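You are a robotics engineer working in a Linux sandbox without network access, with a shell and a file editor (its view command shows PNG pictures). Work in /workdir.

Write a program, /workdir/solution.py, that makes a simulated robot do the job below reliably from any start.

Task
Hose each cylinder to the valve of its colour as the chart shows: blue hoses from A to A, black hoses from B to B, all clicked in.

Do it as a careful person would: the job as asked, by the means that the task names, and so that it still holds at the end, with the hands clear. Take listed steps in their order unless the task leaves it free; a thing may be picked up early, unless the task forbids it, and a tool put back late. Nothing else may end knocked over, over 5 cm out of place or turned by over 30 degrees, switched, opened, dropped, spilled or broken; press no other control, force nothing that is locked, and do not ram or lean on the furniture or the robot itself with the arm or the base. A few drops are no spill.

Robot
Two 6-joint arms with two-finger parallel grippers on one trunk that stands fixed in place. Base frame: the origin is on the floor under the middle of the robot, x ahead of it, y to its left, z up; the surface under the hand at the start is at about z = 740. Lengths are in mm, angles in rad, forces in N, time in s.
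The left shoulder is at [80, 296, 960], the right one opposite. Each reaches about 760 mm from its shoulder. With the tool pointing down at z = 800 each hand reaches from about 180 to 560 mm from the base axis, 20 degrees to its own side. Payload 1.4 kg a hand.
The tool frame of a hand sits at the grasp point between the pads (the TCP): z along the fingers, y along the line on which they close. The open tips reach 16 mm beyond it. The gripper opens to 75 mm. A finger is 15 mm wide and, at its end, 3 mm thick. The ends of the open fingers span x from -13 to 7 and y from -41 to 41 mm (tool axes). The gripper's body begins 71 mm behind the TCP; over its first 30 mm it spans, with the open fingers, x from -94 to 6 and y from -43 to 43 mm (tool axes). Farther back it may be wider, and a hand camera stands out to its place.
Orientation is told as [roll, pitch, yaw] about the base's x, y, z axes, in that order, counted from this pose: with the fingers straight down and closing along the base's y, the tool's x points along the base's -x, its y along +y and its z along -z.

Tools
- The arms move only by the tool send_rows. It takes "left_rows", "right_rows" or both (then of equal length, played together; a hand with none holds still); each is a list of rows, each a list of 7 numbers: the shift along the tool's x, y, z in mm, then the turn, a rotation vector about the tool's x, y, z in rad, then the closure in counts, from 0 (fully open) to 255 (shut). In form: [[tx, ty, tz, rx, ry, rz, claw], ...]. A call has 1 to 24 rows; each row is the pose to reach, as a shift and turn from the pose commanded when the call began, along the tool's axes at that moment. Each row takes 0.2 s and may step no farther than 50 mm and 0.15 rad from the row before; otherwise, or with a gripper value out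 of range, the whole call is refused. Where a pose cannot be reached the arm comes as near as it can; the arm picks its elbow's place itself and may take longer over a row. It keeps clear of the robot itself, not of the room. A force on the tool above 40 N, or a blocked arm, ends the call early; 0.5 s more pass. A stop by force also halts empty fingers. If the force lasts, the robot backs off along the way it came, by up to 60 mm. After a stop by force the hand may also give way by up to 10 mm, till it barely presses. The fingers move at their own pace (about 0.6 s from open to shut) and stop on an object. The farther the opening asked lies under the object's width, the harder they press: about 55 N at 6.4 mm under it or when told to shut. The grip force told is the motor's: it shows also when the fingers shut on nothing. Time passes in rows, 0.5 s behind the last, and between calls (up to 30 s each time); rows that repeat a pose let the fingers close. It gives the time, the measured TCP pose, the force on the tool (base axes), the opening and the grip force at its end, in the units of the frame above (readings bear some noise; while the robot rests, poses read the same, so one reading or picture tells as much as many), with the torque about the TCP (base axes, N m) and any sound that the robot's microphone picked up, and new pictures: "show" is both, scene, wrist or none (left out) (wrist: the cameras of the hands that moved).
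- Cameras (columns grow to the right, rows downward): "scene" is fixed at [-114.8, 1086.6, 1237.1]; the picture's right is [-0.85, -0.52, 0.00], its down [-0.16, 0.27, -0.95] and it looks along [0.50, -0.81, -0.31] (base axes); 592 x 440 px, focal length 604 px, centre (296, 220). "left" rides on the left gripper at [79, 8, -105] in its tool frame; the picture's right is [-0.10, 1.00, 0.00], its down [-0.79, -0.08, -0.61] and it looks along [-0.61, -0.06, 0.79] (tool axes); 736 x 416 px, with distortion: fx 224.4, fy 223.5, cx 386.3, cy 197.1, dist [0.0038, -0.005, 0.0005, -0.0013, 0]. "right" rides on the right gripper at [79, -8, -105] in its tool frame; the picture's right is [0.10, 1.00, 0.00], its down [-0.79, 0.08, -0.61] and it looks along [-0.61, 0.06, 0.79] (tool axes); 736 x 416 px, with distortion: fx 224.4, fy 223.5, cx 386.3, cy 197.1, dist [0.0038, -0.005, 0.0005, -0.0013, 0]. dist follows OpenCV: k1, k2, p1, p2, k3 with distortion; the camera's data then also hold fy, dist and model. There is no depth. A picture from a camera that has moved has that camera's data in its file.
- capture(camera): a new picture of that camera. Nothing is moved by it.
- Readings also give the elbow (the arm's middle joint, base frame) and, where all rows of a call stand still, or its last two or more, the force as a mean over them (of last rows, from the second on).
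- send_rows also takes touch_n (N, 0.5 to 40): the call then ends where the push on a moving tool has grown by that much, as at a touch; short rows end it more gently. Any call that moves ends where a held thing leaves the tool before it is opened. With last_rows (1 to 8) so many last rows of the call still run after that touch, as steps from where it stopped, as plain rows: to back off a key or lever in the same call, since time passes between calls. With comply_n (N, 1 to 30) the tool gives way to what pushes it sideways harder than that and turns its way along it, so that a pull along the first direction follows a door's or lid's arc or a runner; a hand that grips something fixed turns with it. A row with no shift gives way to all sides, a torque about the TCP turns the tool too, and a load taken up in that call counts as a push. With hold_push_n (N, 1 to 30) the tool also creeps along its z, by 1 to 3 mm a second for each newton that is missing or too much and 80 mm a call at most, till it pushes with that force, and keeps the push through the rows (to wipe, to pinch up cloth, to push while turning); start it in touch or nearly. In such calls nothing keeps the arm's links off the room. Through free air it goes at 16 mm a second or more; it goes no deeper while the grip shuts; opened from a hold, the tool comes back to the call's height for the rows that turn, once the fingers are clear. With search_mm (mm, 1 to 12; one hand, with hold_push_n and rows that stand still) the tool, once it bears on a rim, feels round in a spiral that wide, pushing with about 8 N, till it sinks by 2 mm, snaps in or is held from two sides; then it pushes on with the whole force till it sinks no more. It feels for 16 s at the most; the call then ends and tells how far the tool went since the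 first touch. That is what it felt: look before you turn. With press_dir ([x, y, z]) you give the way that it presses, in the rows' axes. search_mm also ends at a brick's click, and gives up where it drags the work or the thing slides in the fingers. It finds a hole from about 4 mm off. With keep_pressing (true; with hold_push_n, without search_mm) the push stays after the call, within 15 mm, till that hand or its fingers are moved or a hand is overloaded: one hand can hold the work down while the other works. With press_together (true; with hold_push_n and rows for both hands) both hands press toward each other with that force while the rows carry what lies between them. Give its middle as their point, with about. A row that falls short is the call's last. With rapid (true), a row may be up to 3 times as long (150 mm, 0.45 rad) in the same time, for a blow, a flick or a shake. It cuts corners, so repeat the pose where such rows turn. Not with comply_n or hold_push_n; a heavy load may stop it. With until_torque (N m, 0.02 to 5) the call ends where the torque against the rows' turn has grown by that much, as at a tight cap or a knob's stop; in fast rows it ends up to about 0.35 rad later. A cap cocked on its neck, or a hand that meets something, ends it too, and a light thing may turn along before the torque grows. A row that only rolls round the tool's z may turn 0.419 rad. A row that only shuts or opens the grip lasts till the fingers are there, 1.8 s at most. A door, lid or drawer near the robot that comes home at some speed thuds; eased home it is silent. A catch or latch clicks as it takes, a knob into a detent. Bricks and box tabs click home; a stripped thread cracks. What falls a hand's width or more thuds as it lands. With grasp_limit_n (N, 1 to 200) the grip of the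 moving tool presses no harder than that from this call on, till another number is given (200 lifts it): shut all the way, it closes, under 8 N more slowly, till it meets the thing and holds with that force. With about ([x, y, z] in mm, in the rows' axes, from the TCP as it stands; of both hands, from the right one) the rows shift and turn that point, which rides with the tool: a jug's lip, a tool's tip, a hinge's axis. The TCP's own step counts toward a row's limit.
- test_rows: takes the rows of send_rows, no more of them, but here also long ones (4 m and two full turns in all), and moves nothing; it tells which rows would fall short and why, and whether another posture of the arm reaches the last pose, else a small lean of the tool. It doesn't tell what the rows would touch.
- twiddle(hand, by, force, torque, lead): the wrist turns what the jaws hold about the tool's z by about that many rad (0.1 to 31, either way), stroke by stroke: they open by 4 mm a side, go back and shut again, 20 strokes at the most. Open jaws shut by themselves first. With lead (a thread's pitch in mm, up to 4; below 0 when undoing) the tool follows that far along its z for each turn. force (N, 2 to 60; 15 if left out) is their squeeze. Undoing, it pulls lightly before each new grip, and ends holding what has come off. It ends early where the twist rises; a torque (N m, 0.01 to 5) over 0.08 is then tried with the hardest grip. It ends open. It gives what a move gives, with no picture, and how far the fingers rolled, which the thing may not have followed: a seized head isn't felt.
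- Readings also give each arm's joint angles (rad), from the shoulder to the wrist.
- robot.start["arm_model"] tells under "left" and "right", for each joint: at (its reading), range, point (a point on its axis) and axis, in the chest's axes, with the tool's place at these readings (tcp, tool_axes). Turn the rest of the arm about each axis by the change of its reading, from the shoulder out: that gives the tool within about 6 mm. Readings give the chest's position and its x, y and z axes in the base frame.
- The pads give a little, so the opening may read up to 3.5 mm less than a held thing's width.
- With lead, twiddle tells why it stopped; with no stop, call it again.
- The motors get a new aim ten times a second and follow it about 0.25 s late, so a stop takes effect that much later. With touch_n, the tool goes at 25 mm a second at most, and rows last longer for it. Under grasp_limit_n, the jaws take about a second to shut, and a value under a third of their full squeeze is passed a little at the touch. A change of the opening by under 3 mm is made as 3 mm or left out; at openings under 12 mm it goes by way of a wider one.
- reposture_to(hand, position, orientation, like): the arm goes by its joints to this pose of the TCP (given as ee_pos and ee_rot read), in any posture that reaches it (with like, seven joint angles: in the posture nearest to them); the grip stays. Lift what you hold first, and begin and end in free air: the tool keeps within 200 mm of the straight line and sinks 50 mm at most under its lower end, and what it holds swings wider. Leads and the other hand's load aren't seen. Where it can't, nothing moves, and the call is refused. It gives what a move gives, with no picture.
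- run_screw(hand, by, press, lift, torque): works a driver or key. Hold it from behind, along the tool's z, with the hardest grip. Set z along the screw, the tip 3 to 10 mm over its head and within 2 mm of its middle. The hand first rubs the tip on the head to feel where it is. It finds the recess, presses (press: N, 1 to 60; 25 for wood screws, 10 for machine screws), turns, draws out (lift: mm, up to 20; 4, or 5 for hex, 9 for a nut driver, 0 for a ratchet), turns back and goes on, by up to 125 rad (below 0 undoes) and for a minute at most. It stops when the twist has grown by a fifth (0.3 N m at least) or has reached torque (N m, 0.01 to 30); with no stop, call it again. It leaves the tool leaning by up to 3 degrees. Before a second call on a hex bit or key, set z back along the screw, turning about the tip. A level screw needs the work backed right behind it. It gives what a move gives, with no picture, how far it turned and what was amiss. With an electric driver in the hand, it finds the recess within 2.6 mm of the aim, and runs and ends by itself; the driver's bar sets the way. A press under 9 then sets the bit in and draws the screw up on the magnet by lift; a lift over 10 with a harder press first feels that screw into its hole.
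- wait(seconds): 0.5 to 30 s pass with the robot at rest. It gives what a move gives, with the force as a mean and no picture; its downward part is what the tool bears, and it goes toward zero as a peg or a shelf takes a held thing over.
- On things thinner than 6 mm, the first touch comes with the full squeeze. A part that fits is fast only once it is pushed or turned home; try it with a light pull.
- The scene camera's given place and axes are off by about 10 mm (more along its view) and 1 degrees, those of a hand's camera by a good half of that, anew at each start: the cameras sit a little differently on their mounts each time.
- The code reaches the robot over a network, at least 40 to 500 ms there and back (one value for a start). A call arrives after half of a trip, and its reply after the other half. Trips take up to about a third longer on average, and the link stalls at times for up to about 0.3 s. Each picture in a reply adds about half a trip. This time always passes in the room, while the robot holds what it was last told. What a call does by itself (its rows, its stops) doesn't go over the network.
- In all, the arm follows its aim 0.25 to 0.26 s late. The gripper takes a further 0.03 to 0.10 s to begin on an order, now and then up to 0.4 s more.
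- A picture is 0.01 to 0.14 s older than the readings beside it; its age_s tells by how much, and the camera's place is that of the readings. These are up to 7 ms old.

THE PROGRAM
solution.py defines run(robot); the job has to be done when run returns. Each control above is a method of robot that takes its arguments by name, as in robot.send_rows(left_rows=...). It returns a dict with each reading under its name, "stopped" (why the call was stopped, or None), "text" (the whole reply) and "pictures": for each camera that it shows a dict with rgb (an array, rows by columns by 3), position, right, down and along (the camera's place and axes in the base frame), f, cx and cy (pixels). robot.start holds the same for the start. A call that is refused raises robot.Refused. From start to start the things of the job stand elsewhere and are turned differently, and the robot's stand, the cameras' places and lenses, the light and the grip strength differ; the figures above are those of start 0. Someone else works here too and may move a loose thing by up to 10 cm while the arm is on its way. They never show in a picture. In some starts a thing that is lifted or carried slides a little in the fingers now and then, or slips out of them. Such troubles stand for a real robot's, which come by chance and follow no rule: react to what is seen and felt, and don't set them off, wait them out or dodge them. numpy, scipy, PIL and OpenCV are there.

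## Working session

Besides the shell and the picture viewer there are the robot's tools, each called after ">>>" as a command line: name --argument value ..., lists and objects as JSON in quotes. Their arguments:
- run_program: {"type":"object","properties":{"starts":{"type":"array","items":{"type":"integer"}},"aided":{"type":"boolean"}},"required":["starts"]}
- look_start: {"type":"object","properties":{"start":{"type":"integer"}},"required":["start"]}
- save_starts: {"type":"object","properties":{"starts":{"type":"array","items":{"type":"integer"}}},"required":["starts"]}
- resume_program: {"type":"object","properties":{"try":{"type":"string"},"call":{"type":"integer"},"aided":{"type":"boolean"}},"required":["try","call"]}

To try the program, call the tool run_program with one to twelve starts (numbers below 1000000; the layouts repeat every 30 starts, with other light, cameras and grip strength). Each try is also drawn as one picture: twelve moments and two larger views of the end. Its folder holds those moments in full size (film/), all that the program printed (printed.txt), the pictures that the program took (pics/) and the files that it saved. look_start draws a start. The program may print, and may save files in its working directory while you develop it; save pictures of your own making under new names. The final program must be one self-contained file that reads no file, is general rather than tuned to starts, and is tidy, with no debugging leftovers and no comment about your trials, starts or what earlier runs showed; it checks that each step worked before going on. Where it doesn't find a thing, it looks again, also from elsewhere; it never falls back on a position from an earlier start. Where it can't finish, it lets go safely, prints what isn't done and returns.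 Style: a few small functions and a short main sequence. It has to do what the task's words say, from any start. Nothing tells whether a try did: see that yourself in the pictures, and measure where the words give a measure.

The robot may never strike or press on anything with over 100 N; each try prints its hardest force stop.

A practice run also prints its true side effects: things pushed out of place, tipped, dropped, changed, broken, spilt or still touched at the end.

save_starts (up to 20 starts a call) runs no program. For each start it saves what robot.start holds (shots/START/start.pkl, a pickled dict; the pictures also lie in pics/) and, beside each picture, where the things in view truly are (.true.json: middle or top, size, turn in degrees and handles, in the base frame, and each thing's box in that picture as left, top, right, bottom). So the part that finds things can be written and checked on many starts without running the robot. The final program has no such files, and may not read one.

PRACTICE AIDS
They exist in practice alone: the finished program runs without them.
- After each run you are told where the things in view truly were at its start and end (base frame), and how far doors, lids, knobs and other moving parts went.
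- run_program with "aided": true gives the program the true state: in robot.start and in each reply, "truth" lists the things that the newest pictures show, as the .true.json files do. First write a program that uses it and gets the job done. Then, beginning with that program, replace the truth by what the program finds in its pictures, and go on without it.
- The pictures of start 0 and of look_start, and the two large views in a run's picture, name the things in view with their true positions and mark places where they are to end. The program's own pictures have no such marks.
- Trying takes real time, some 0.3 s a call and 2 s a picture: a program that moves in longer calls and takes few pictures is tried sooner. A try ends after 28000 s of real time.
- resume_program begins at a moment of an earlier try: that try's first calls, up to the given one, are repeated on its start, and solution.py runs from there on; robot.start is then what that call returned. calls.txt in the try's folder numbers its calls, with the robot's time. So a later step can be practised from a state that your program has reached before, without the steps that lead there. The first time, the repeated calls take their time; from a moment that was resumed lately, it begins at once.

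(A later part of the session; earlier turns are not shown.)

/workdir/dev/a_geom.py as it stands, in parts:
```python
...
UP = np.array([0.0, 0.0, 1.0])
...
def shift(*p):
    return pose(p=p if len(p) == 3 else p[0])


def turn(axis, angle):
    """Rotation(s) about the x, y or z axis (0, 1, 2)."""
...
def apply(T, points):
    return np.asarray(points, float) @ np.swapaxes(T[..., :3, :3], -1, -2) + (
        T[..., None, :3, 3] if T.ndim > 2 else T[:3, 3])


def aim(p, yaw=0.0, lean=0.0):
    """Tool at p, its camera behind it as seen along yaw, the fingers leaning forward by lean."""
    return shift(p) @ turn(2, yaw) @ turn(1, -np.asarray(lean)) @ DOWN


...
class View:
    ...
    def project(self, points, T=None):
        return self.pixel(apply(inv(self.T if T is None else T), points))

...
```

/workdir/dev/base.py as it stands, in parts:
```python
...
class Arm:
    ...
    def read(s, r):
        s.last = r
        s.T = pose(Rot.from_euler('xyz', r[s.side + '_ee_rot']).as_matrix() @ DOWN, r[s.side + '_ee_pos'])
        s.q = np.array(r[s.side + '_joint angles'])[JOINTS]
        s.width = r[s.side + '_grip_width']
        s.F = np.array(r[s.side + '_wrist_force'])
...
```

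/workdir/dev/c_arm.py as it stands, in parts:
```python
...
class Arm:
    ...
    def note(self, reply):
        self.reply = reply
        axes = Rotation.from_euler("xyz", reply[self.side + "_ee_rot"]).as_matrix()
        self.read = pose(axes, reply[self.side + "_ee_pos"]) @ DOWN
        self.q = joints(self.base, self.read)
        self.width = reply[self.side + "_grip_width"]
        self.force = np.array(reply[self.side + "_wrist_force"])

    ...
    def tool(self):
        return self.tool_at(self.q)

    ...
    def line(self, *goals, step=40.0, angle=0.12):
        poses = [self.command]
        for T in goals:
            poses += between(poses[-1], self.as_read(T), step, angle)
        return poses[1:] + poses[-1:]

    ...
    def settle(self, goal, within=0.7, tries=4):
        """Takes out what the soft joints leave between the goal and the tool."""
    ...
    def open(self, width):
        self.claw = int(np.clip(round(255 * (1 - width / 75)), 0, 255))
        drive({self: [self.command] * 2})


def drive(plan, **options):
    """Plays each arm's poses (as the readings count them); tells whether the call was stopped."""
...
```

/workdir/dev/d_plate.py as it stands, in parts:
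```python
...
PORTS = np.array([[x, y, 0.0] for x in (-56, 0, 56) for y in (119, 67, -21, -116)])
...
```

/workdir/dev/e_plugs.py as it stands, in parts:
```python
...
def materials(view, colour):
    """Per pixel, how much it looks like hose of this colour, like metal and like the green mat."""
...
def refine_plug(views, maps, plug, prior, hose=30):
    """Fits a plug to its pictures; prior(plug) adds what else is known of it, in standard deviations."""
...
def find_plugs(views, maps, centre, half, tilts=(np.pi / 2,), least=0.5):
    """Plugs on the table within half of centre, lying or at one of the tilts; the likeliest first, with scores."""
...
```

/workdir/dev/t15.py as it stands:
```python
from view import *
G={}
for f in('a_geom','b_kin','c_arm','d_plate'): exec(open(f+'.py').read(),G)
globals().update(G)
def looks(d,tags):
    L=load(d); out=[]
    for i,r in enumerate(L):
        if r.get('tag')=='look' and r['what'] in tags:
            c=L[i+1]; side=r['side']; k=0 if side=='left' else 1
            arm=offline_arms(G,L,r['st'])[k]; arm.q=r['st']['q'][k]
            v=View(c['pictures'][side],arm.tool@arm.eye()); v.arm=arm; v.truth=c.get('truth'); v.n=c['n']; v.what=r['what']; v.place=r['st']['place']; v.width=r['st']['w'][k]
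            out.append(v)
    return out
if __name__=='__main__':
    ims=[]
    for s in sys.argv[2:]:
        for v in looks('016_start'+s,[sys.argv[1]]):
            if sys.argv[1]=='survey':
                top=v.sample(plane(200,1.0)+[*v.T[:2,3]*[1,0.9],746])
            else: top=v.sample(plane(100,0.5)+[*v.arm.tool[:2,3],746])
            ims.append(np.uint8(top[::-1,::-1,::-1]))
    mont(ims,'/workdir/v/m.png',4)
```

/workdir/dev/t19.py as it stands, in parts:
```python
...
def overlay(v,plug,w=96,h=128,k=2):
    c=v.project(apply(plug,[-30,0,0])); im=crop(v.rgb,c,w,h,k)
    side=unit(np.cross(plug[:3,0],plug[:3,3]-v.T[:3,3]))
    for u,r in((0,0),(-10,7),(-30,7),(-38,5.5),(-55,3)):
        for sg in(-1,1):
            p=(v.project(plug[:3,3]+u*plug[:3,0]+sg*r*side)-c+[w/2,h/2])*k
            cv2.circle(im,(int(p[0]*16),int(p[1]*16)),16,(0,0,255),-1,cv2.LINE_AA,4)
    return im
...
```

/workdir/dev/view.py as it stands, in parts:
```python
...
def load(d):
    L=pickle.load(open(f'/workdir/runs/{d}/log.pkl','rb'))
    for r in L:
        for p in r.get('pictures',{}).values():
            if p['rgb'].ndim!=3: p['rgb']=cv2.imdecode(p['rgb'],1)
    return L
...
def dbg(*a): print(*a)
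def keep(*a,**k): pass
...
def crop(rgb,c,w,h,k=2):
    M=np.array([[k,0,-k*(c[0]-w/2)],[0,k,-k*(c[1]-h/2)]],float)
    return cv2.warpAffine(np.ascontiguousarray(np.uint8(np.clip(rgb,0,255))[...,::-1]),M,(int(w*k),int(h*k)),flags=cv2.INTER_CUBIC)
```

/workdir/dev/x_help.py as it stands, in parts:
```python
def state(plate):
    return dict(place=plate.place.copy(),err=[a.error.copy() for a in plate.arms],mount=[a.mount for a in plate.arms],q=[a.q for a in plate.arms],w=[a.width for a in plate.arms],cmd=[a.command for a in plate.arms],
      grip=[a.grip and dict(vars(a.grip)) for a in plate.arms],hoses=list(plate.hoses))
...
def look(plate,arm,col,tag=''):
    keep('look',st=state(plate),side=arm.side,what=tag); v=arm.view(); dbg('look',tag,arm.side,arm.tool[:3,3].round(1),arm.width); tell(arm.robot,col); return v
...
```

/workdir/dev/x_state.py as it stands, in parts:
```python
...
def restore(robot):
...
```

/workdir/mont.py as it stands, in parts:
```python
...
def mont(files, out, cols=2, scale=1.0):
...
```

>>> run_program --starts '[32,36,39]' --aided true

```text
start 32: the program ran to its end; ended at 252 s after 143 calls; force stops 0; side effects: none; picture: runs/034_start32/film.png
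truly, at the start (base frame, mm): blue air hose middle [237.0, 303.0, 744.0]; blue hose plug middle [238.0, 200.0, 746.0], turned 18.0 degrees; blue hose plug middle [297.0, 218.0, 746.0], turned 18.0 degrees; blue air hose middle [401.0, 349.0, 744.0]; blue hose plug middle [366.0, 252.0, 746.0], turned -3.0 degrees; blue hose plug middle [428.0, 249.0, 746.0], turned -3.0 degrees; blue air hose middle [547.0, 327.0, 744.0]; blue hose plug middle [520.0, 227.0, 746.0], turned 2.0 degrees; blue hose plug middle [582.0, 230.0, 746.0], turned 2.0 degrees; black air hose middle [238.0, -300.0, 744.0]; black hose plug middle [237.0, -196.0, 746.0], turned -17.0 degrees; black hose plug middle [296.0, -214.0, 747.0], turned -17.0 degrees; black air hose middle [345.0, -395.0, 744.0]; black hose plug middle [294.0, -306.0, 746.0], turned 13.0 degrees; black hose plug middle [354.0, -292.0, 746.0], turned 13.0 degrees; black air hose middle [473.0, -432.0, 744.0]
truly, at the end (base frame, mm): blue air hose middle [451.0, 640.0, 762.0]; blue hose plug middle [401.0, 566.0, 747.0], turned -20.0 degrees; blue hose plug middle [380.0, 574.0, 749.0], turned -58.0 degrees; blue air hose middle [401.0, 349.0, 744.0]; blue hose plug middle [366.0, 252.0, 746.0], turned -3.0 degrees; blue hose plug middle [428.0, 249.0, 746.0], turned -3.0 degrees; blue air hose middle [547.0, 327.0, 744.0]; blue hose plug middle [520.0, 227.0, 746.0], turned 2.0 degrees; blue hose plug middle [582.0, 230.0, 746.0], turned 2.0 degrees; black air hose middle [238.0, -300.0, 744.0]; black hose plug middle [237.0, -196.0, 746.0], turned -17.0 degrees; black hose plug middle [296.0, -214.0, 747.0], turned -17.0 degrees; black air hose middle [436.0, -609.0, 743.0]; black hose plug middle [335.0, -563.0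, 746.0], turned 45.0 degrees; black hose plug middle [431.0, -495.0, 746.0], turned 20.0 degrees; black air hose middle [473.0, -432.0, 744.0]

start 36: the program ran to its end; ended at 278 s after 142 calls; force stops 0; side effects: none; picture: runs/034_start36/film.png
truly, at the start (base frame, mm): blue air hose middle [325.0, 363.0, 744.0]; blue hose plug middle [288.0, 266.0, 746.0], turned -3.0 degrees; blue hose plug middle [350.0, 263.0, 746.0], turned -3.0 degrees; blue air hose middle [434.0, 409.0, 744.0]; blue hose plug middle [393.0, 315.0, 746.0], turned -6.0 degrees; blue hose plug middle [455.0, 308.0, 746.0], turned -6.0 degrees; blue air hose middle [497.0, 352.0, 744.0]; blue hose plug middle [479.0, 245.0, 746.0], turned 20.0 degrees; blue hose plug middle [537.0, 267.0, 746.0], turned 20.0 degrees; black air hose middle [313.0, -319.0, 744.0]; black hose plug middle [302.0, -217.0, 746.0], turned -12.0 degrees; black hose plug middle [363.0, -229.0, 746.0], turned -12.0 degrees; black air hose middle [418.0, -335.0, 744.0]; black hose plug middle [401.0, -233.0, 746.0], turned -8.0 degrees; black hose plug middle [462.0, -242.0, 746.0], turned -8.0 degrees; black air hose middle [612.0, -356.0, 744.0]
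truly, at the end (base frame, mm): blue air hose middle [420.0, 603.0, 744.0]; blue hose plug middle [315.0, 565.0, 746.0], turned -50.0 degrees; blue hose plug middle [407.0, 489.0, 746.0], turned -24.0 degrees; blue air hose middle [434.0, 409.0, 744.0]; blue hose plug middle [393.0, 315.0, 746.0], turned -6.0 degrees; blue hose plug middle [455.0, 308.0, 746.0], turned -6.0 degrees; blue air hose middle [497.0, 352.0, 744.0]; blue hose plug middle [479.0, 245.0, 746.0], turned 20.0 degrees; blue hose plug middle [537.0, 267.0, 746.0], turned 20.0 degrees; black air hose middle [449.0, -587.0, 740.0]; black hose plug middle [343.0, -552.0, 747.0], turned 52.0 degrees; black hose plug middle [432.0, -475.0, 747.0], turned 27.0 degrees; black air hose middle [418.0, -335.0, 744.0]; black hose plug middle [401.0, -233.0, 746.0], turned -8.0 degrees; black hose plug middle [462.0, -242.0, 746.0], turned -8.0 degrees; black air hose middle [612.0, -356.0, 744.0]

start 39: the program ran to its end; ended at 268 s after 149 calls; force stops 0; side effects: none; picture: runs/034_start39/film.png
truly, at the start (base frame, mm): blue air hose middle [323.0, 293.0, 744.0]; blue hose plug middle [280.0, 200.0, 746.0], turned -7.0 degrees; blue hose plug middle [342.0, 192.0, 746.0], turned -7.0 degrees; blue air hose middle [495.0, 290.0, 744.0]; blue hose plug middle [467.0, 191.0, 746.0], turned 1.0 degrees; blue hose plug middle [529.0, 192.0, 746.0], turned 1.0 degrees; blue air hose middle [619.0, 297.0, 744.0]; blue hose plug middle [609.0, 195.0, 746.0], turned 12.0 degrees; blue hose plug middle [670.0, 207.0, 746.0], turned 12.0 degrees; black air hose middle [390.0, -435.0, 744.0]; black hose plug middle [363.0, -335.0, 746.0], turned -3.0 degrees; black hose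 plug middle [425.0, -338.0, 746.0], turned -3.0 degrees; black air hose middle [469.0, -355.0, 744.0]; black hose plug middle [439.0, -256.0, 746.0], turned 0.0 degrees; black hose plug middle [501.0, -257.0, 746.0], turned 0.0 degrees; black air hose middle [632.0, -377.0, 744.0]
truly, at the end (base frame, mm): blue air hose middle [442.0, 599.0, 744.0]; blue hose plug middle [342.0, 552.0, 746.0], turned -45.0 degrees; blue hose plug middle [431.0, 486.0, 746.0], turned -23.0 degrees; blue air hose middle [495.0, 290.0, 744.0]; blue hose plug middle [467.0, 191.0, 746.0], turned 1.0 degrees; blue hose plug middle [529.0, 192.0, 746.0], turned 1.0 degrees; blue air hose middle [619.0, 297.0, 744.0]; blue hose plug middle [609.0, 195.0, 746.0], turned 12.0 degrees; blue hose plug middle [670.0, 207.0, 746.0], turned 12.0 degrees; black air hose middle [439.0, -605.0, 744.0]; black hose plug middle [335.0, -563.0, 746.0], turned 48.0 degrees; black hose plug middle [434.0, -489.0, 746.0], turned 19.0 degrees; black air hose middle [469.0, -355.0, 744.0]; black hose plug middle [439.0, -256.0, 746.0], turned 0.0 degrees; black hose plug middle [501.0, -257.0, 746.0], turned 0.0 degrees; black air hose middle [632.0, -377.0, 744.0]
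```

```bash
cd /workdir/runs; for s in 32 36 39; do echo == $s; cut -c1-170 034_start$s/notes.txt | grep -v '  plug\|look both' | uniq -f2 | head -34; done
```

```text
== 32
[41 70s] plate [397.435 -19.131 778.009   0.016] 0.85 17
[55 89s] pick left [293. 204. 747.] miss [-0.7 -0.3 -3.1] 13.6 [-0.4 -1.1  1.2]
[56 90s] PICKED left 1.0
[57 95s]   >> left hand out of reach, approached as far as the arm can: row 19 (row 19: the arm would meet the robot's body; short by 2.0 mm and 0.052 rad)
[61 111s] STOOD [277.435   0.    740.   ]
[68 120s]   standing [(0.94, [271.0, 2.0, 741.0]), (0.71, [265.0, 28.0, 741.0])]
[68 120s]    T ([280, 3, 758], 15) ([220, 37, 792], 0)
[68 120s] room 14.68 axis [-0.164 -0.13  -0.978] y [-0.985 -0.022  0.168]
[78 132s]    T ([280, 4, 758], 16) ([220, 37, 791], 0)
[79 134s] take right [272.4   5.  740.4] [-141.7   12.1  309.4] miss [-2.26 -1.68  0.24  0.   -0.   -0.  ] 13.3 [-0.2 -0.9 -0.6]
[80 134s]    T ([282, 5, 758], 15) ([220, 37, 791], 0)
[82 136s]    T ([247, -74, 815], 15) ([250, 67, 820], 9)
[106 179s] pick right [ 287. -284.  747.] miss [-0.9 -0.9 -3.1] 13.6 [0.3 0.6 0.3]
[107 181s] PICKED right 1.0
[112 201s] STOOD [217.435   0.    740.   ]
[119 212s]   standing [(0.93, [224.0, 4.0, 741.0]), (0.73, [212.0, -30.0, 741.0])]
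[119 212s]    T ([281, -44, 791], 1) ([221, -9, 758], 14)
[119 212s] room 3.47 axis [ 0.122  0.114 -0.986] y [ 0.936 -0.345  0.076]
[128 223s]    T ([281, -44, 791], 1) ([221, -9, 758], 15)
[129 225s] take left [217.9  -4.8 740.8] [ 43.1   9.6 343.8] miss [-0.88  0.41  0.66  0.   -0.    0.  ] 13.0 [ 0.1 -0.3  0.8]
[130 225s]    T ([281, -44, 791], 1) ([221, -9, 758], 14)
[132 228s]    T ([250, -76, 819], 10) ([251, 70, 818], 14)
cpu 10
== 36
[46 85s] plate [459.506  16.187 777.846  -0.024] 1.01 20
[58 103s] pick left [298. 241. 747.] miss [-0.8 -0.2 -3.8] 13.7 [-0.6  0.7  0.4]
[59 104s] PICKED left -1.0
[64 125s] STOOD [279.506   0.    740.   ]
[71 136s]   standing [(0.97, [281.0, -1.0, 741.0]), (0.78, [282.0, 22.0, 741.0]), (0.61, [302.0, 17.0, 741.0])]
[71 136s]    T ([330, 47, 789], 1) ([273, 12, 758], 15)
[71 136s] room 9.2 axis [ 0.183 -0.081 -0.98 ] y [-0.939 -0.31  -0.15 ]
[81 149s]    T ([330, 48, 789], 2) ([273, 12, 758], 15)
[82 151s] take right [282.3   6.2 740.4] [-23.8  11.6  22.9] miss [ 0.02 -1.51  0.92  0.01 -0.   -0.  ] 13.3 [-0.3 -1.3  0.2]
[83 151s]    T ([330, 48, 789], 2) ([272, 12, 758], 16)
[85 154s]    T ([301, 78, 817], 10) ([298, -66, 814], 16)
[108 201s] pick right [ 305. -204.  747.] miss [-0.2 -0.1 -3.8] 13.7 [1.3 0.1 0.8]
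[109 203s] PICKED right 1.0
[114 224s] STOOD [279.506   0.    740.   ]
[121 236s]   standing [(0.86, [284.0, -2.0, 741.0]), (0.73, [272.0, -35.0, 741.0])]
[121 236s]    T ([333, -31, 791], 1) ([271, -3, 758], 14)
[121 236s] room 18.0 axis [ 0.163  0.031 -0.986] y [ 0.899 -0.416  0.136]
[127 246s]    T ([333, -31, 791], 1) ([271, -3, 758], 14)
[128 248s] take left [282.6  -9.2 741.3] [ 10.6   9.6 338. ] miss [-1.54  1.34  0.47 -0.    0.    0.  ] 11.8 [-0.5 -0.1 -0.4]
[129 248s]    T ([333, -31, 791], 1) ([272, -4, 759], 16)
[131 251s]    T ([304, -64, 819], 10) ([297, 76, 815], 18)
cpu 11
== 39
[46 80s] plate [499.002 -18.19  777.635   0.008] 0.84 19
[58 96s] pick left [271. 187. 747.] miss [-0.6 -0.2 -4. ] 13.5 [-0.7  1.1  0.1]
[59 98s] PICKED left -1.0
[64 117s] STOOD [319.002   0.    740.   ]
[71 128s]   standing [(0.96, [323.0, 3.0, 741.0]), (0.75, [323.0, 26.0, 741.0])]
[71 128s]    T ([384, 35, 790], 1) ([323, 6, 758], 14)
[71 128s] room 18.23 axis [ 0.206 -0.053 -0.977] y [-0.933 -0.313 -0.179]
[81 140s]    T ([384, 35, 789], 1) ([323, 6, 758], 14)
[82 142s] take right [324.2  10.6 740.3] [-14.5  12.3  22.9] miss [-0.2  -1.79  0.16  0.01  0.   -0.  ] 12.7 [ 0.6 -0.5  0.5]
[83 142s]    T ([384, 35, 789], 1) ([324, 7, 758], 16)
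[85 144s]    T ([353, 68, 817], 10) ([345, -76, 812], 16)
[111 192s] pick right [ 364. -311.  747.] miss [-0.5  0.6 -3.3] 13.5 [-1.3  1.1  0.2]
[112 194s] PICKED right 1.0
[117 213s] STOOD [319.002   0.    740.   ]
[124 225s]   standing [(0.86, [323.0, 0.0, 741.0]), (0.76, [320.0, -33.0, 741.0])]
[124 225s]    T ([381, -44, 792], 1) ([324, -10, 758], 16)
[124 225s] room 18.25 axis [ 0.176 -0.001 -0.984] y [ 0.931 -0.324  0.167]
[134 238s]    T ([380, -44, 792], 1) ([324, -10, 758], 16)
[135 240s] take left [322.7  -9.4 741. ] [ -0.4  10.1 332.3] miss [ 0.01  0.49  0.81 -0.    0.    0.01] 13.2 [-0.3  0.3 -0.4]
[136 240s]    T ([380, -44, 792], 1) ([324, -10, 758], 16)
[138 242s]    T ([351, -77, 819], 10) ([348, 69, 814], 20)
cpu 13
```

```bash
cd /workdir/dev; cat > t26.py <<'E'
from t19 import *
import os
def stands(d):
    A=looks(d,['stand']); L=load(d); sp=[r['spot'] for r in L if r.get('what')=='stand']
    return [(A[i:i+3],sp[i],'blue' if A[i].arm.side=='right' else 'black') for i in range(0,len(A)-2,3)]
if __name__=='__main__':
  ims=[]
  for s in('32','39'):
    for V,spot,col in stands('034_start'+s):
        M=[materials(v,col) for v in V]
        p=find_plugs(V,M,spot,45,np.radians([5,15,25,35]),0.55)[0][1]
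        for _ in range(2): p=refine_plug(V,M,p,on_table,40)
        for v,m in zip(V,M):
            ims.append(overlay(v,p,50,80,4)); ims.append(crop(m*255,v.project(apply(p,[-30,0,0])),50,80,4))
  mont(ims,'/workdir/v/m.png',6)
E
rm -f ../v/m.png; python3 t26.py
```

```text
(no output)
```

View /workdir/v/m.png

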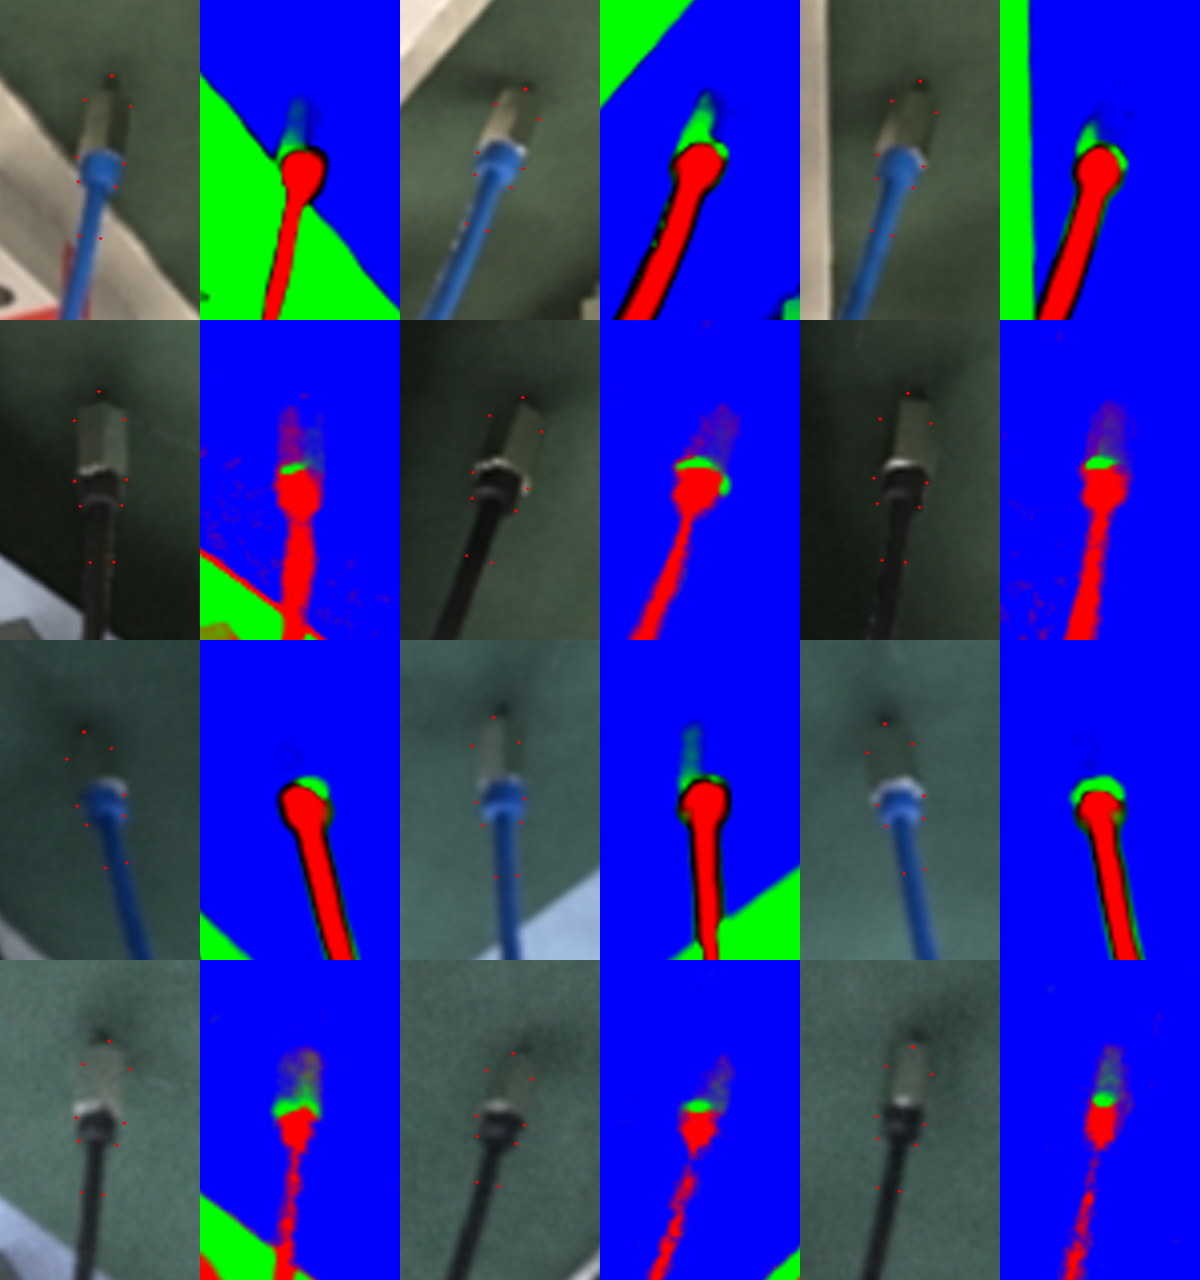

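```bash
cd /workdir/dev; cat > t27.py <<'E'
from t19 import *
exec(open('f_fetch.py').read(),G); globals().update(G)
ims=[]
for s in('32','36','39'):
    L=load('034_start'+s); R=[r for r in L if r.get('what')=='both']
    for v,r in zip(looks('034_start'+s,['both']),R):
        g=r['st']['grip'][v.arm.side=='right']; p=v.arm.tool@g['plug']
        ims.append(overlay(v,p,64,100,3)); print(s,v.arm.side,v.width,g['plug'][:3,3].round(1),g['plug'][:3,0].round(2))
mont(ims,'/workdir/v/m.png',6)
E
rm -f ../v/m.png; python3 t27.py
```

```text
32 left 13.4 [15.2  0.  28. ] [ 0.8 -0.   0.6]
32 right 13.3 [21.4  1.8 26.2] [0.8 0.  0.6]
32 left 13.0 [20.1 -0.4 25.8] [0.8 0.  0.6]
32 right 13.4 [15.2 -0.  28. ] [ 0.8 -0.   0.6]
36 left 13.5 [15.2  0.  28. ] [ 0.8 -0.   0.6]
36 right 13.2 [19.3  1.7 25.4] [0.8 0.  0.6]
36 left 11.7 [20.6 -1.4 26. ] [ 0.8 -0.   0.6]
36 right 13.5 [15.2 -0.  28. ] [ 0.8 -0.   0.6]
39 left 13.5 [15.2  0.  28. ] [ 0.8 -0.   0.6]
39 right 12.7 [19.3  2.1 26.3] [0.8  0.01 0.6 ]
39 left 13.2 [19.1 -0.7 25.7] [ 0.8  -0.01  0.6 ]
39 right 13.5 [15.2  0.  28. ] [ 0.8 -0.   0.6]
```

View /workdir/v/m.png

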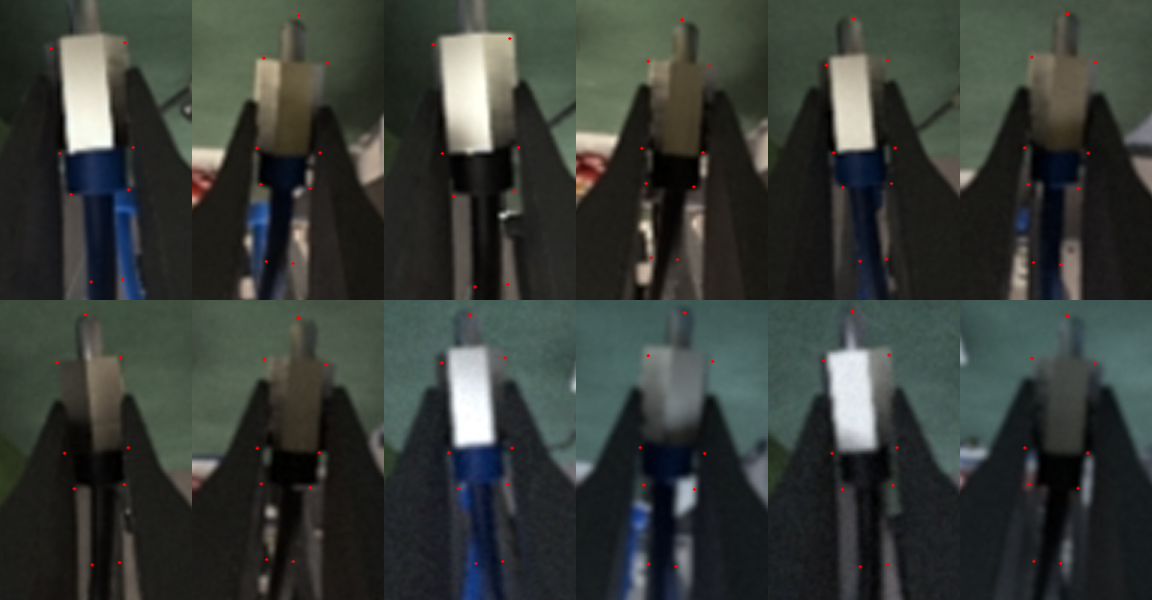

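```bash
cd /workdir/dev; python3 restore.py 034_start39 85; cat > e27.py <<'E'
def run(robot):
    plate=restore(robot); L,R=plate.arms
    P={L:apply(plate.T,PORTS[8]),R:apply(plate.T,PORTS[6])}
    R.grip.plug=R.grip.plug@shift(-24,0,0)@turn(1,np.radians(5))@shift(24,0,0); dbg(np.degrees(R.grip.slant)); R.grip.plug[1,3]=0
    def at(a,z,tilt=0,off=(0,0)):
        T=aim([0,0,0],-a.sign*1.57,a.grip.slant-tilt); return shift(P[a]+[*off,z]-apply(T,a.grip.plug[:3,3]))@T
    drive({a:a.line(shift(0,0,60)@a.tool,at(a,70),at(a,12),step=20) for a in (L,R)})
    keep('hover',st=state(plate))
    for a in (L,R):
        a.settle(at(a,4),0.5); look(plate,a,'blue','hover'); T0=a.tool
        d=a.command[:3,:3].T@-UP
        for k in range(2):
            r=robot.send_rows(**{a.side+'_rows':[[0,0,0,0,0,0,255]]*4},hold_push_n=22,search_mm=4,press_dir=d.tolist()); a.note(r); a.command=a.read
            dbg('tip',(apply(a.tool,a.grip.plug[:3,3])-P[a]).round(1),a.force); NOTES.append(r['text'].split('chest axes')[-1][60:])
            look(plate,a,'blue','after')
            if 'snap' in r['text']: break
E
./build.sh a_geom.py b_kin.py c_arm.py d_plate.py e_plugs.py f_fetch.py g_take.py x_help.py x_state.py e27.py
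```

```text
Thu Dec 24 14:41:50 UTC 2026
```

>>> resume_program --try "034_start39" --call 85 --aided true

```text
start 39: the program ran to its end; ended at 232 s after 22 calls; force stops 0; side effects: air blue hose0 a is still touched; air blue hose0 b is still touched; picture: runs/035_start39/film.png
truly, at the start (base frame, mm): blue air hose middle [323.0, 293.0, 744.0]; blue hose plug middle [280.0, 200.0, 746.0], turned -7.0 degrees; blue hose plug middle [342.0, 192.0, 746.0], turned -7.0 degrees; blue air hose middle [495.0, 290.0, 744.0]; blue hose plug middle [467.0, 191.0, 746.0], turned 1.0 degrees; blue hose plug middle [529.0, 192.0, 746.0], turned 1.0 degrees; blue air hose middle [619.0, 297.0, 744.0]; blue hose plug middle [609.0, 195.0, 746.0], turned 12.0 degrees; blue hose plug middle [670.0, 207.0, 746.0], turned 12.0 degrees; black air hose middle [390.0, -435.0, 744.0]; black hose plug middle [363.0, -335.0, 746.0], turned -3.0 degrees; black hose plug middle [425.0, -338.0, 746.0], turned -3.0 degrees; black air hose middle [469.0, -355.0, 744.0]; black hose plug middle [439.0, -256.0, 746.0], turned 0.0 degrees; black hose plug middle [501.0, -257.0, 746.0], turned 0.0 degrees; black air hose middle [632.0, -377.0, 744.0]
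truly, at the end (base frame, mm): blue air hose middle [524.0, 39.0, 884.0]; blue hose plug middle [557.0, 97.0, 793.0], turned 179.0 degrees; blue hose plug middle [500.0, -42.0, 794.0], turned 151.0 degrees; blue air hose middle [495.0, 290.0, 744.0]; blue hose plug middle [467.0, 191.0, 746.0], turned 1.0 degrees; blue hose plug middle [529.0, 192.0, 746.0], turned 1.0 degrees; blue air hose middle [619.0, 297.0, 744.0]; blue hose plug middle [609.0, 195.0, 746.0], turned 12.0 degrees; blue hose plug middle [670.0, 207.0, 746.0], turned 12.0 degrees; black air hose middle [390.0, -435.0, 744.0]; black hose plug middle [363.0, -335.0, 746.0], turned -3.0 degrees; black hose plug middle [425.0, -338.0, 746.0], turned -3.0 degrees; black air hose middle [469.0, -355.0, 744.0]; black hose plug middle [439.0, -256.0, 746.0], turned 0.0 degrees; black hose plug middle [501.0, -257.0, 746.0], turned 0.0 degrees; black air hose middle [632.0, -377.0, 744.0]
```

```bash
cd /workdir/runs; cut -c1-420 035_start39/notes.txt | grep -v '>>'
```

```text
[3 146s] 48.22
[9 155s] look hover left [552.7 115.1 808.5] 13.5
[9 155s]    T ([554, 97, 797], 1) ([498, -43, 810], 11)
[10 174s] tip [-0.  -2.5 -5.4] [-1.6  2.3 10.5]

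[11 174s] look after left [555.8 115.6 799.1] 13.5
[11 174s]    T ([557, 97, 793], 9) ([498, -44, 809], 12)
[12 191s] tip [ 0.8  0.5 -5.4] [-1.  -0.1 10.6]

[13 191s] look after left [556.6 118.8 799. ] 13.5
[13 191s]    T ([557, 97, 793], 9) ([498, -44, 809], 12)
[18 196s] look hover right [498.9 -48.1 810.9] 11.6
[18 196s]    T ([557, 97, 793], 9) ([498, -45, 797], 12)
[19 215s] tip [-0.2  6.3 -3.3] [-5.8 -7.2  9.7]
, 1.0]]
[20 215s] look after right [498.9 -42.5 806.1] 11.6
[20 215s]    T ([557, 97, 793], 9) ([500, -42, 794], 11)
[21 232s] tip [ 0.   6.1 -3.4] [-5.4 -4.5  8.3]
, 1.0]]
[22 232s] look after right [499.2 -43.  805.9] 11.6
[22 232s]    T ([557, 97, 793], 9) ([500, -42, 794], 11)
cpu 0
```

```bash
cd /workdir/dev; ls -la; wc -l a_geom.py b_kin.py c_arm.py d_plate.py e_plugs.py f_fetch.py g_take.py x_help.py z_dev.py model.py; cat a_geom.py b_kin.py
```

```text
total 1408
drwxr-xr-x 2 agent agent   4096 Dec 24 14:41 .
drwxr-xr-x 9 agent agent   4096 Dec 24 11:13 ..
-rw-r--r-- 1 agent agent   4735 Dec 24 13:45 a_geom.py
-rw-r--r-- 1 agent agent   1735 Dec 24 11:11 b_kin.py
-rw-r--r-- 1 agent agent   4826 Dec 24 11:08 base.py
-rwxr-xr-x 1 agent agent    115 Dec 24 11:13 build.sh
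-rw-r--r-- 1 agent agent   7817 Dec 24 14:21 c_arm.py
-rw-r--r-- 1 agent agent   1425 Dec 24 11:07 cam.py
-rw-r--r-- 1 agent agent 598061 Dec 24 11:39 coll.pkl
-rw-r--r-- 1 agent agent   8378 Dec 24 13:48 d_plate.py
-rw-r--r-- 1 agent agent    664 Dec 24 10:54 e1.py
-rw-r--r-- 1 agent agent   1019 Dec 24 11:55 e10.py
-rw-r--r-- 1 agent agent    986 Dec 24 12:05 e11.py
-rw-r--r-- 1 agent agent   3106 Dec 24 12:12 e12.py
-rw-r--r-- 1 agent agent    882 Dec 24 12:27 e13.py
-rw-r--r-- 1 agent agent   1311 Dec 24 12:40 e14.py
-rw-r--r-- 1 agent agent   1618 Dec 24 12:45 e15.py
-rw-r--r-- 1 agent agent   1559 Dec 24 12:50 e16.py
-rw-r--r-- 1 agent agent   1710 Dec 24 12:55 e17.py
-rw-r--r-- 1 agent agent   2068 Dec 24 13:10 e18.py
-rw-r--r-- 1 agent agent   1012 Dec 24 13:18 e19.py
-rw-r--r-- 1 agent agent   1113 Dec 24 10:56 e2.py
-rw-r--r-- 1 agent agent    974 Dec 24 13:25 e20.py
-rw-r--r-- 1 agent agent   2200 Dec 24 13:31 e21.py
-rw-r--r-- 1 agent agent   1458 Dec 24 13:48 e22.py
-rw-r--r-- 1 agent agent    837 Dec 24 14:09 e23.py
-rw-r--r-- 1 agent agent   1056 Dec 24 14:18 e24.py
-rw-r--r-- 1 agent agent   1347 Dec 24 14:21 e25.py
-rw-r--r-- 1 agent agent   1165 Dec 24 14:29 e26.py
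-rw-r--r-- 1 agent agent   1028 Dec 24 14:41 e27.py
-rw-r--r-- 1 agent agent   1217 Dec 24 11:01 e3.py
-rw-r--r-- 1 agent agent    941 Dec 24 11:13 e4.py
-rw-r--r-- 1 agent agent    757 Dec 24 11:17 e5.py
-rw-r--r-- 1 agent agent   1915 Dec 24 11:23 e6.py
-rw-r--r-- 1 agent agent   4233 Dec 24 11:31 e7.py
-rw-r--r-- 1 agent agent   1047 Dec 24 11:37 e8.py
-rw-r--r-- 1 agent agent   2822 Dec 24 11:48 e9.py
-rw-r--r-- 1 agent agent   6987 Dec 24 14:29 e_plugs.py
-rw-r--r-- 1 agent agent   6916 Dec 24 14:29 f_fetch.py
-rw-r--r-- 1 agent agent   3058 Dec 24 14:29 g_take.py
-rw-r--r-- 1 agent agent   1509 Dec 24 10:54 model.py
-rw-r--r-- 1 agent agent 500184 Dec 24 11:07 obs.pkl
-rw-r--r-- 1 agent agent   3938 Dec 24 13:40 old_plugs.py
-rw-r--r-- 1 agent agent   1283 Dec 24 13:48 restore.py
-rw-r--r-- 1 agent agent   3111 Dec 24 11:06 ring0.py
-rw-r--r-- 1 agent agent    769 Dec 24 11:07 t1.py
-rw-r--r-- 1 agent agent    738 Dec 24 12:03 t10.py
-rw-r--r-- 1 agent agent    628 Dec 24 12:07 t11.py
-rw-r--r-- 1 agent agent    849 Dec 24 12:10 t12.py
-rw-r--r-- 1 agent agent   1662 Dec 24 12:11 t13.py
-rw-r--r-- 1 agent agent    550 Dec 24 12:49 t14.py
-rw-r--r-- 1 agent agent    977 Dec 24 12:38 t15.py
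-rw-r--r-- 1 agent agent    903 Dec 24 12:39 t16.py
-rw-r--r-- 1 agent agent    825 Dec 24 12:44 t17.py
-rw-r--r-- 1 agent agent   2368 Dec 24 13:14 t18.py
-rw-r--r-- 1 agent agent   1434 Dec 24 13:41 t19.py
-rw-r--r-- 1 agent agent   1271 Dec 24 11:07 t2.py
-rw-r--r-- 1 agent agent    782 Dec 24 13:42 t20.py
-rw-r--r-- 1 agent agent   1897 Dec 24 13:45 t21.py
-rw-r--r-- 1 agent agent   1129 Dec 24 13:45 t22.py
-rw-r--r-- 1 agent agent    559 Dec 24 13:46 t23.py
-rw-r--r-- 1 agent agent    335 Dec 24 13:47 t24.py
-rw-r--r-- 1 agent agent    567 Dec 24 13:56 t25.py
-rw-r--r-- 1 agent agent    679 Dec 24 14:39 t26.py
-rw-r--r-- 1 agent agent    451 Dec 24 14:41 t27.py
-rw-r--r-- 1 agent agent   2222 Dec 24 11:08 t3.py
-rw-r--r-- 1 agent agent    899 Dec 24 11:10 t4.py
-rw-r--r-- 1 agent agent   2132 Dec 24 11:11 t5.py
-rw-r--r-- 1 agent agent    749 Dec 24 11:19 t6.py
-rw-r--r-- 1 agent agent   1260 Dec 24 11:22 t7.py
-rw-r--r-- 1 agent agent   1953 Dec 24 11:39 t8.py
-rw-r--r-- 1 agent agent   1380 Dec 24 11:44 t9.py
-rw-r--r-- 1 agent agent   1236 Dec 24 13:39 view.py
-rw-r--r-- 1 agent agent   1022 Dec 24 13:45 x_help.py
-rw-r--r-- 1 agent agent   3330 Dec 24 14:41 x_state.py
-rw-r--r-- 1 agent agent   1680 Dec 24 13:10 z_dev.py
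  140 a_geom.py
   37 b_kin.py
  164 c_arm.py
  177 d_plate.py
  134 e_plugs.py
  141 f_fetch.py
   68 g_take.py
   15 x_help.py
   35 z_dev.py
    1 model.py
  912 total
import cv2
import numpy as np
from scipy.spatial.transform import Rotation

UP = np.array([0.0, 0.0, 1.0])
DOWN = np.diag([-1.0, 1.0, -1.0, 1.0])


# ---------------------------------------------------------------- geometry

def unit(v):
    v = np.asarray(v, float)
    return v / np.maximum(np.linalg.norm(v, axis=-1, keepdims=True), 1e-9)


def norm(v):
    return np.linalg.norm(v, axis=-1)


def wrap(angle):
    return (angle + np.pi) % (2 * np.pi) - np.pi


def pose(R=np.eye(3), p=(0, 0, 0)):
    """Homogeneous transform(s) from rotation matrices and positions."""
    R, p = np.asarray(R, float), np.asarray(p, float)
    T = np.zeros(np.broadcast_shapes(R.shape[:-2], p.shape[:-1]) + (4, 4))
    T[..., :3, :3], T[..., :3, 3], T[..., 3, 3] = R, p, 1
    return T


def shift(*p):
    return pose(p=p if len(p) == 3 else p[0])


def turn(axis, angle):
    """Rotation(s) about the x, y or z axis (0, 1, 2)."""
    angle = np.asarray(angle, float)
    T = pose(p=np.zeros(angle.shape + (3,)))
    i, j = (axis + 1) % 3, (axis + 2) % 3
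    T[..., i, i] = T[..., j, j] = np.cos(angle)
    T[..., j, i], T[..., i, j] = np.sin(angle), -np.sin(angle)
    return T


def twist(v):
    """Transform from a shift v[:3] and a rotation vector v[3:]."""
    return pose(cv2.Rodrigues(np.array(v[3:6], float))[0], v[:3])


def untwist(T):
    return np.r_[T[:3, 3], Rotation.from_matrix(T[:3, :3]).as_rotvec()]


def inv(T):
    return np.linalg.inv(T)


def apply(T, points):
    return np.asarray(points, float) @ np.swapaxes(T[..., :3, :3], -1, -2) + (
        T[..., None, :3, 3] if T.ndim > 2 else T[:3, 3])


def aim(p, yaw=0.0, lean=0.0):
    """Tool at p, its camera behind it as seen along yaw, the fingers leaning forward by lean."""
    return shift(p) @ turn(2, yaw) @ turn(1, -np.asarray(lean)) @ DOWN


def between(A, B, step=40.0, angle=0.12):
    """Poses on the straight way from A (left out) to B."""
    d = untwist(inv(A) @ B)
    n = int(max(norm(d[:3]) / step, norm(d[3:]) / angle)) + 1
    return [A @ twist(d * k / n) for k in range(1, n + 1)]


def choices(*values):
    """All combinations of the values, as one array for each."""
    return [g.ravel() for g in np.meshgrid(*values)]


def fit(residual, x, rounds=6, soft=2.0, eps=1e-4):
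    """Robust Gauss-Newton; the residuals are in standard deviations."""
    x = np.array(x, float)
    for _ in range(rounds):
        r = residual(x)
        J = np.stack([(residual(x + eps * e) - r) / eps for e in np.eye(len(x))], 1)
        w = np.ones(len(r))
        for _ in range(4):
            d = np.linalg.lstsq(J * w[:, None], -r * w, rcond=None)[0]
            w = (1 + ((r + J @ d) / soft) ** 2) ** -0.5
        x += d
        if np.abs(J @ d).max() < 0.02:
            break
    return x


class View:
    """A picture and the pose T of its camera."""

    def __init__(self, picture, T):
        self.rgb, self.T = picture["rgb"].astype(np.float32), T
        self.K = np.array([[picture["f"], 0, picture["cx"] - 0.5],
                           [0, picture.get("fy", picture["f"]), picture["cy"] - 0.5], [0, 0, 1]])
        self.dist = np.array(picture.get("dist", np.zeros(5)), float)
        self.size = np.array(self.rgb.shape[1::-1])

    def pixel(self, c):
        """Pixels of points given in the camera's axes."""
        x, y = np.moveaxis(c[..., :2] / np.maximum(c[..., 2:], 1e-3), -1, 0)
        r2 = np.minimum(x * x + y * y, 5.0)
        k1, k2, p1, p2, k3 = self.dist
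        g = 1 + r2 * (k1 + r2 * (k2 + r2 * k3))
        u = x * g + 2 * p1 * x * y + p2 * (r2 + 2 * x * x)
        v = y * g + 2 * p2 * x * y + p1 * (r2 + 2 * y * y)
        return np.stack([u, v], -1) * np.diag(self.K)[:2] + self.K[:2, 2]

    def project(self, points, T=None):
        return self.pixel(apply(inv(self.T if T is None else T), points))

    def inside(self, px, rim=0):
        return ((px >= rim) & (px <= self.size - 1 - rim)).all(-1)

    def rays(self, px):
        n = cv2.undistortPoints(np.array(px, float).reshape(-1, 1, 2), self.K, self.dist)[:, 0]
        return unit(np.c_[n, np.ones(len(n))] @ self.T[:3, :3].T)

    def hit(self, px, z):
        d = self.rays(px)
        return self.T[:3, 3] + d * (z - self.T[2, 3]) / d[:, 2:]

    def sample(self, points, image=None):
        return sample(self.rgb if image is None else image, self.project(points))


def sample(image, px):
    """Bilinear values of an image at an array of pixels; zero outside it."""
    flat = np.clip(px, -9, 9999).reshape(-1, 2).astype(np.float32)
    grid = np.resize(flat, (-(-len(flat) // 1024), 1024, 2))
    out = cv2.remap(image, grid, None, cv2.INTER_LINEAR).reshape((-1,) + image.shape[2:])
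    return out[:len(flat)].reshape(px.shape[:-1] + image.shape[2:])


# ---------------------------------------------------------------- kinematics

SHOULDER_OUT, UPPER_ARM, FOREARM, WRIST = 20.0, 264.0, 252.24, 74.0
FLANGE = shift(-44.0, 0, -166.3) @ DOWN
LIMITS = np.array([[-2.5, 2.5], [-1.53, 2.05], [-1.5, 1.24], [-2.86, 0.2], [-1.53, 1.53], [-2.05, 2.05]])


def frames(base, q):
    """Frames at the shoulder, the elbow, the two wrist joints and the tool."""
    q = np.moveaxis(np.asarray(q, float), -1, 0)
    shoulder = shift(base) @ turn(2, q[0]) @ shift(SHOULDER_OUT, 0, 0) @ turn(1, q[1])
    elbow = shoulder @ shift(0, 0, UPPER_ARM) @ turn(1, q[2])
    wrist = elbow @ shift(FOREARM, 0, 0) @ turn(1, q[3])
    hand = wrist @ shift(0, 0, -WRIST) @ turn(0, q[4]) @ turn(2, q[5])
    return shoulder, elbow, wrist, hand, hand @ FLANGE


def joints(base, T):
    """Joint angles for tool pose(s); out of reach, the elbow comes out straight."""
    hand = shift(-base) @ T @ inv(FLANGE)
    heading = np.arctan2(hand[..., 1, 3], hand[..., 0, 3])
    M = turn(2, -heading) @ hand
    pitch = np.arctan2(M[..., 0, 2], M[..., 2, 2])
    r = M[..., 0, 3] - SHOULDER_OUT + WRIST * np.sin(pitch)
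    z = M[..., 2, 3] + WRIST * np.cos(pitch)
    bend = np.arccos(np.clip((r * r + z * z - UPPER_ARM ** 2 - FOREARM ** 2) / (2 * UPPER_ARM * FOREARM), -1, 1))
    lift = np.arctan2(r, z) - np.arctan2(FOREARM * np.sin(bend), UPPER_ARM + FOREARM * np.cos(bend))
    elbow = bend - np.pi / 2
    return np.stack([heading, lift, elbow, pitch - lift - elbow, -np.arcsin(np.clip(M[..., 1, 2], -1, 1)),
                     np.arctan2(M[..., 1, 0], M[..., 1, 1])], -1)


def slack(q):
    """How far the joint nearest to a limit is from it."""
    return np.minimum(q - LIMITS[:, 0], LIMITS[:, 1] - q).min(-1)
```

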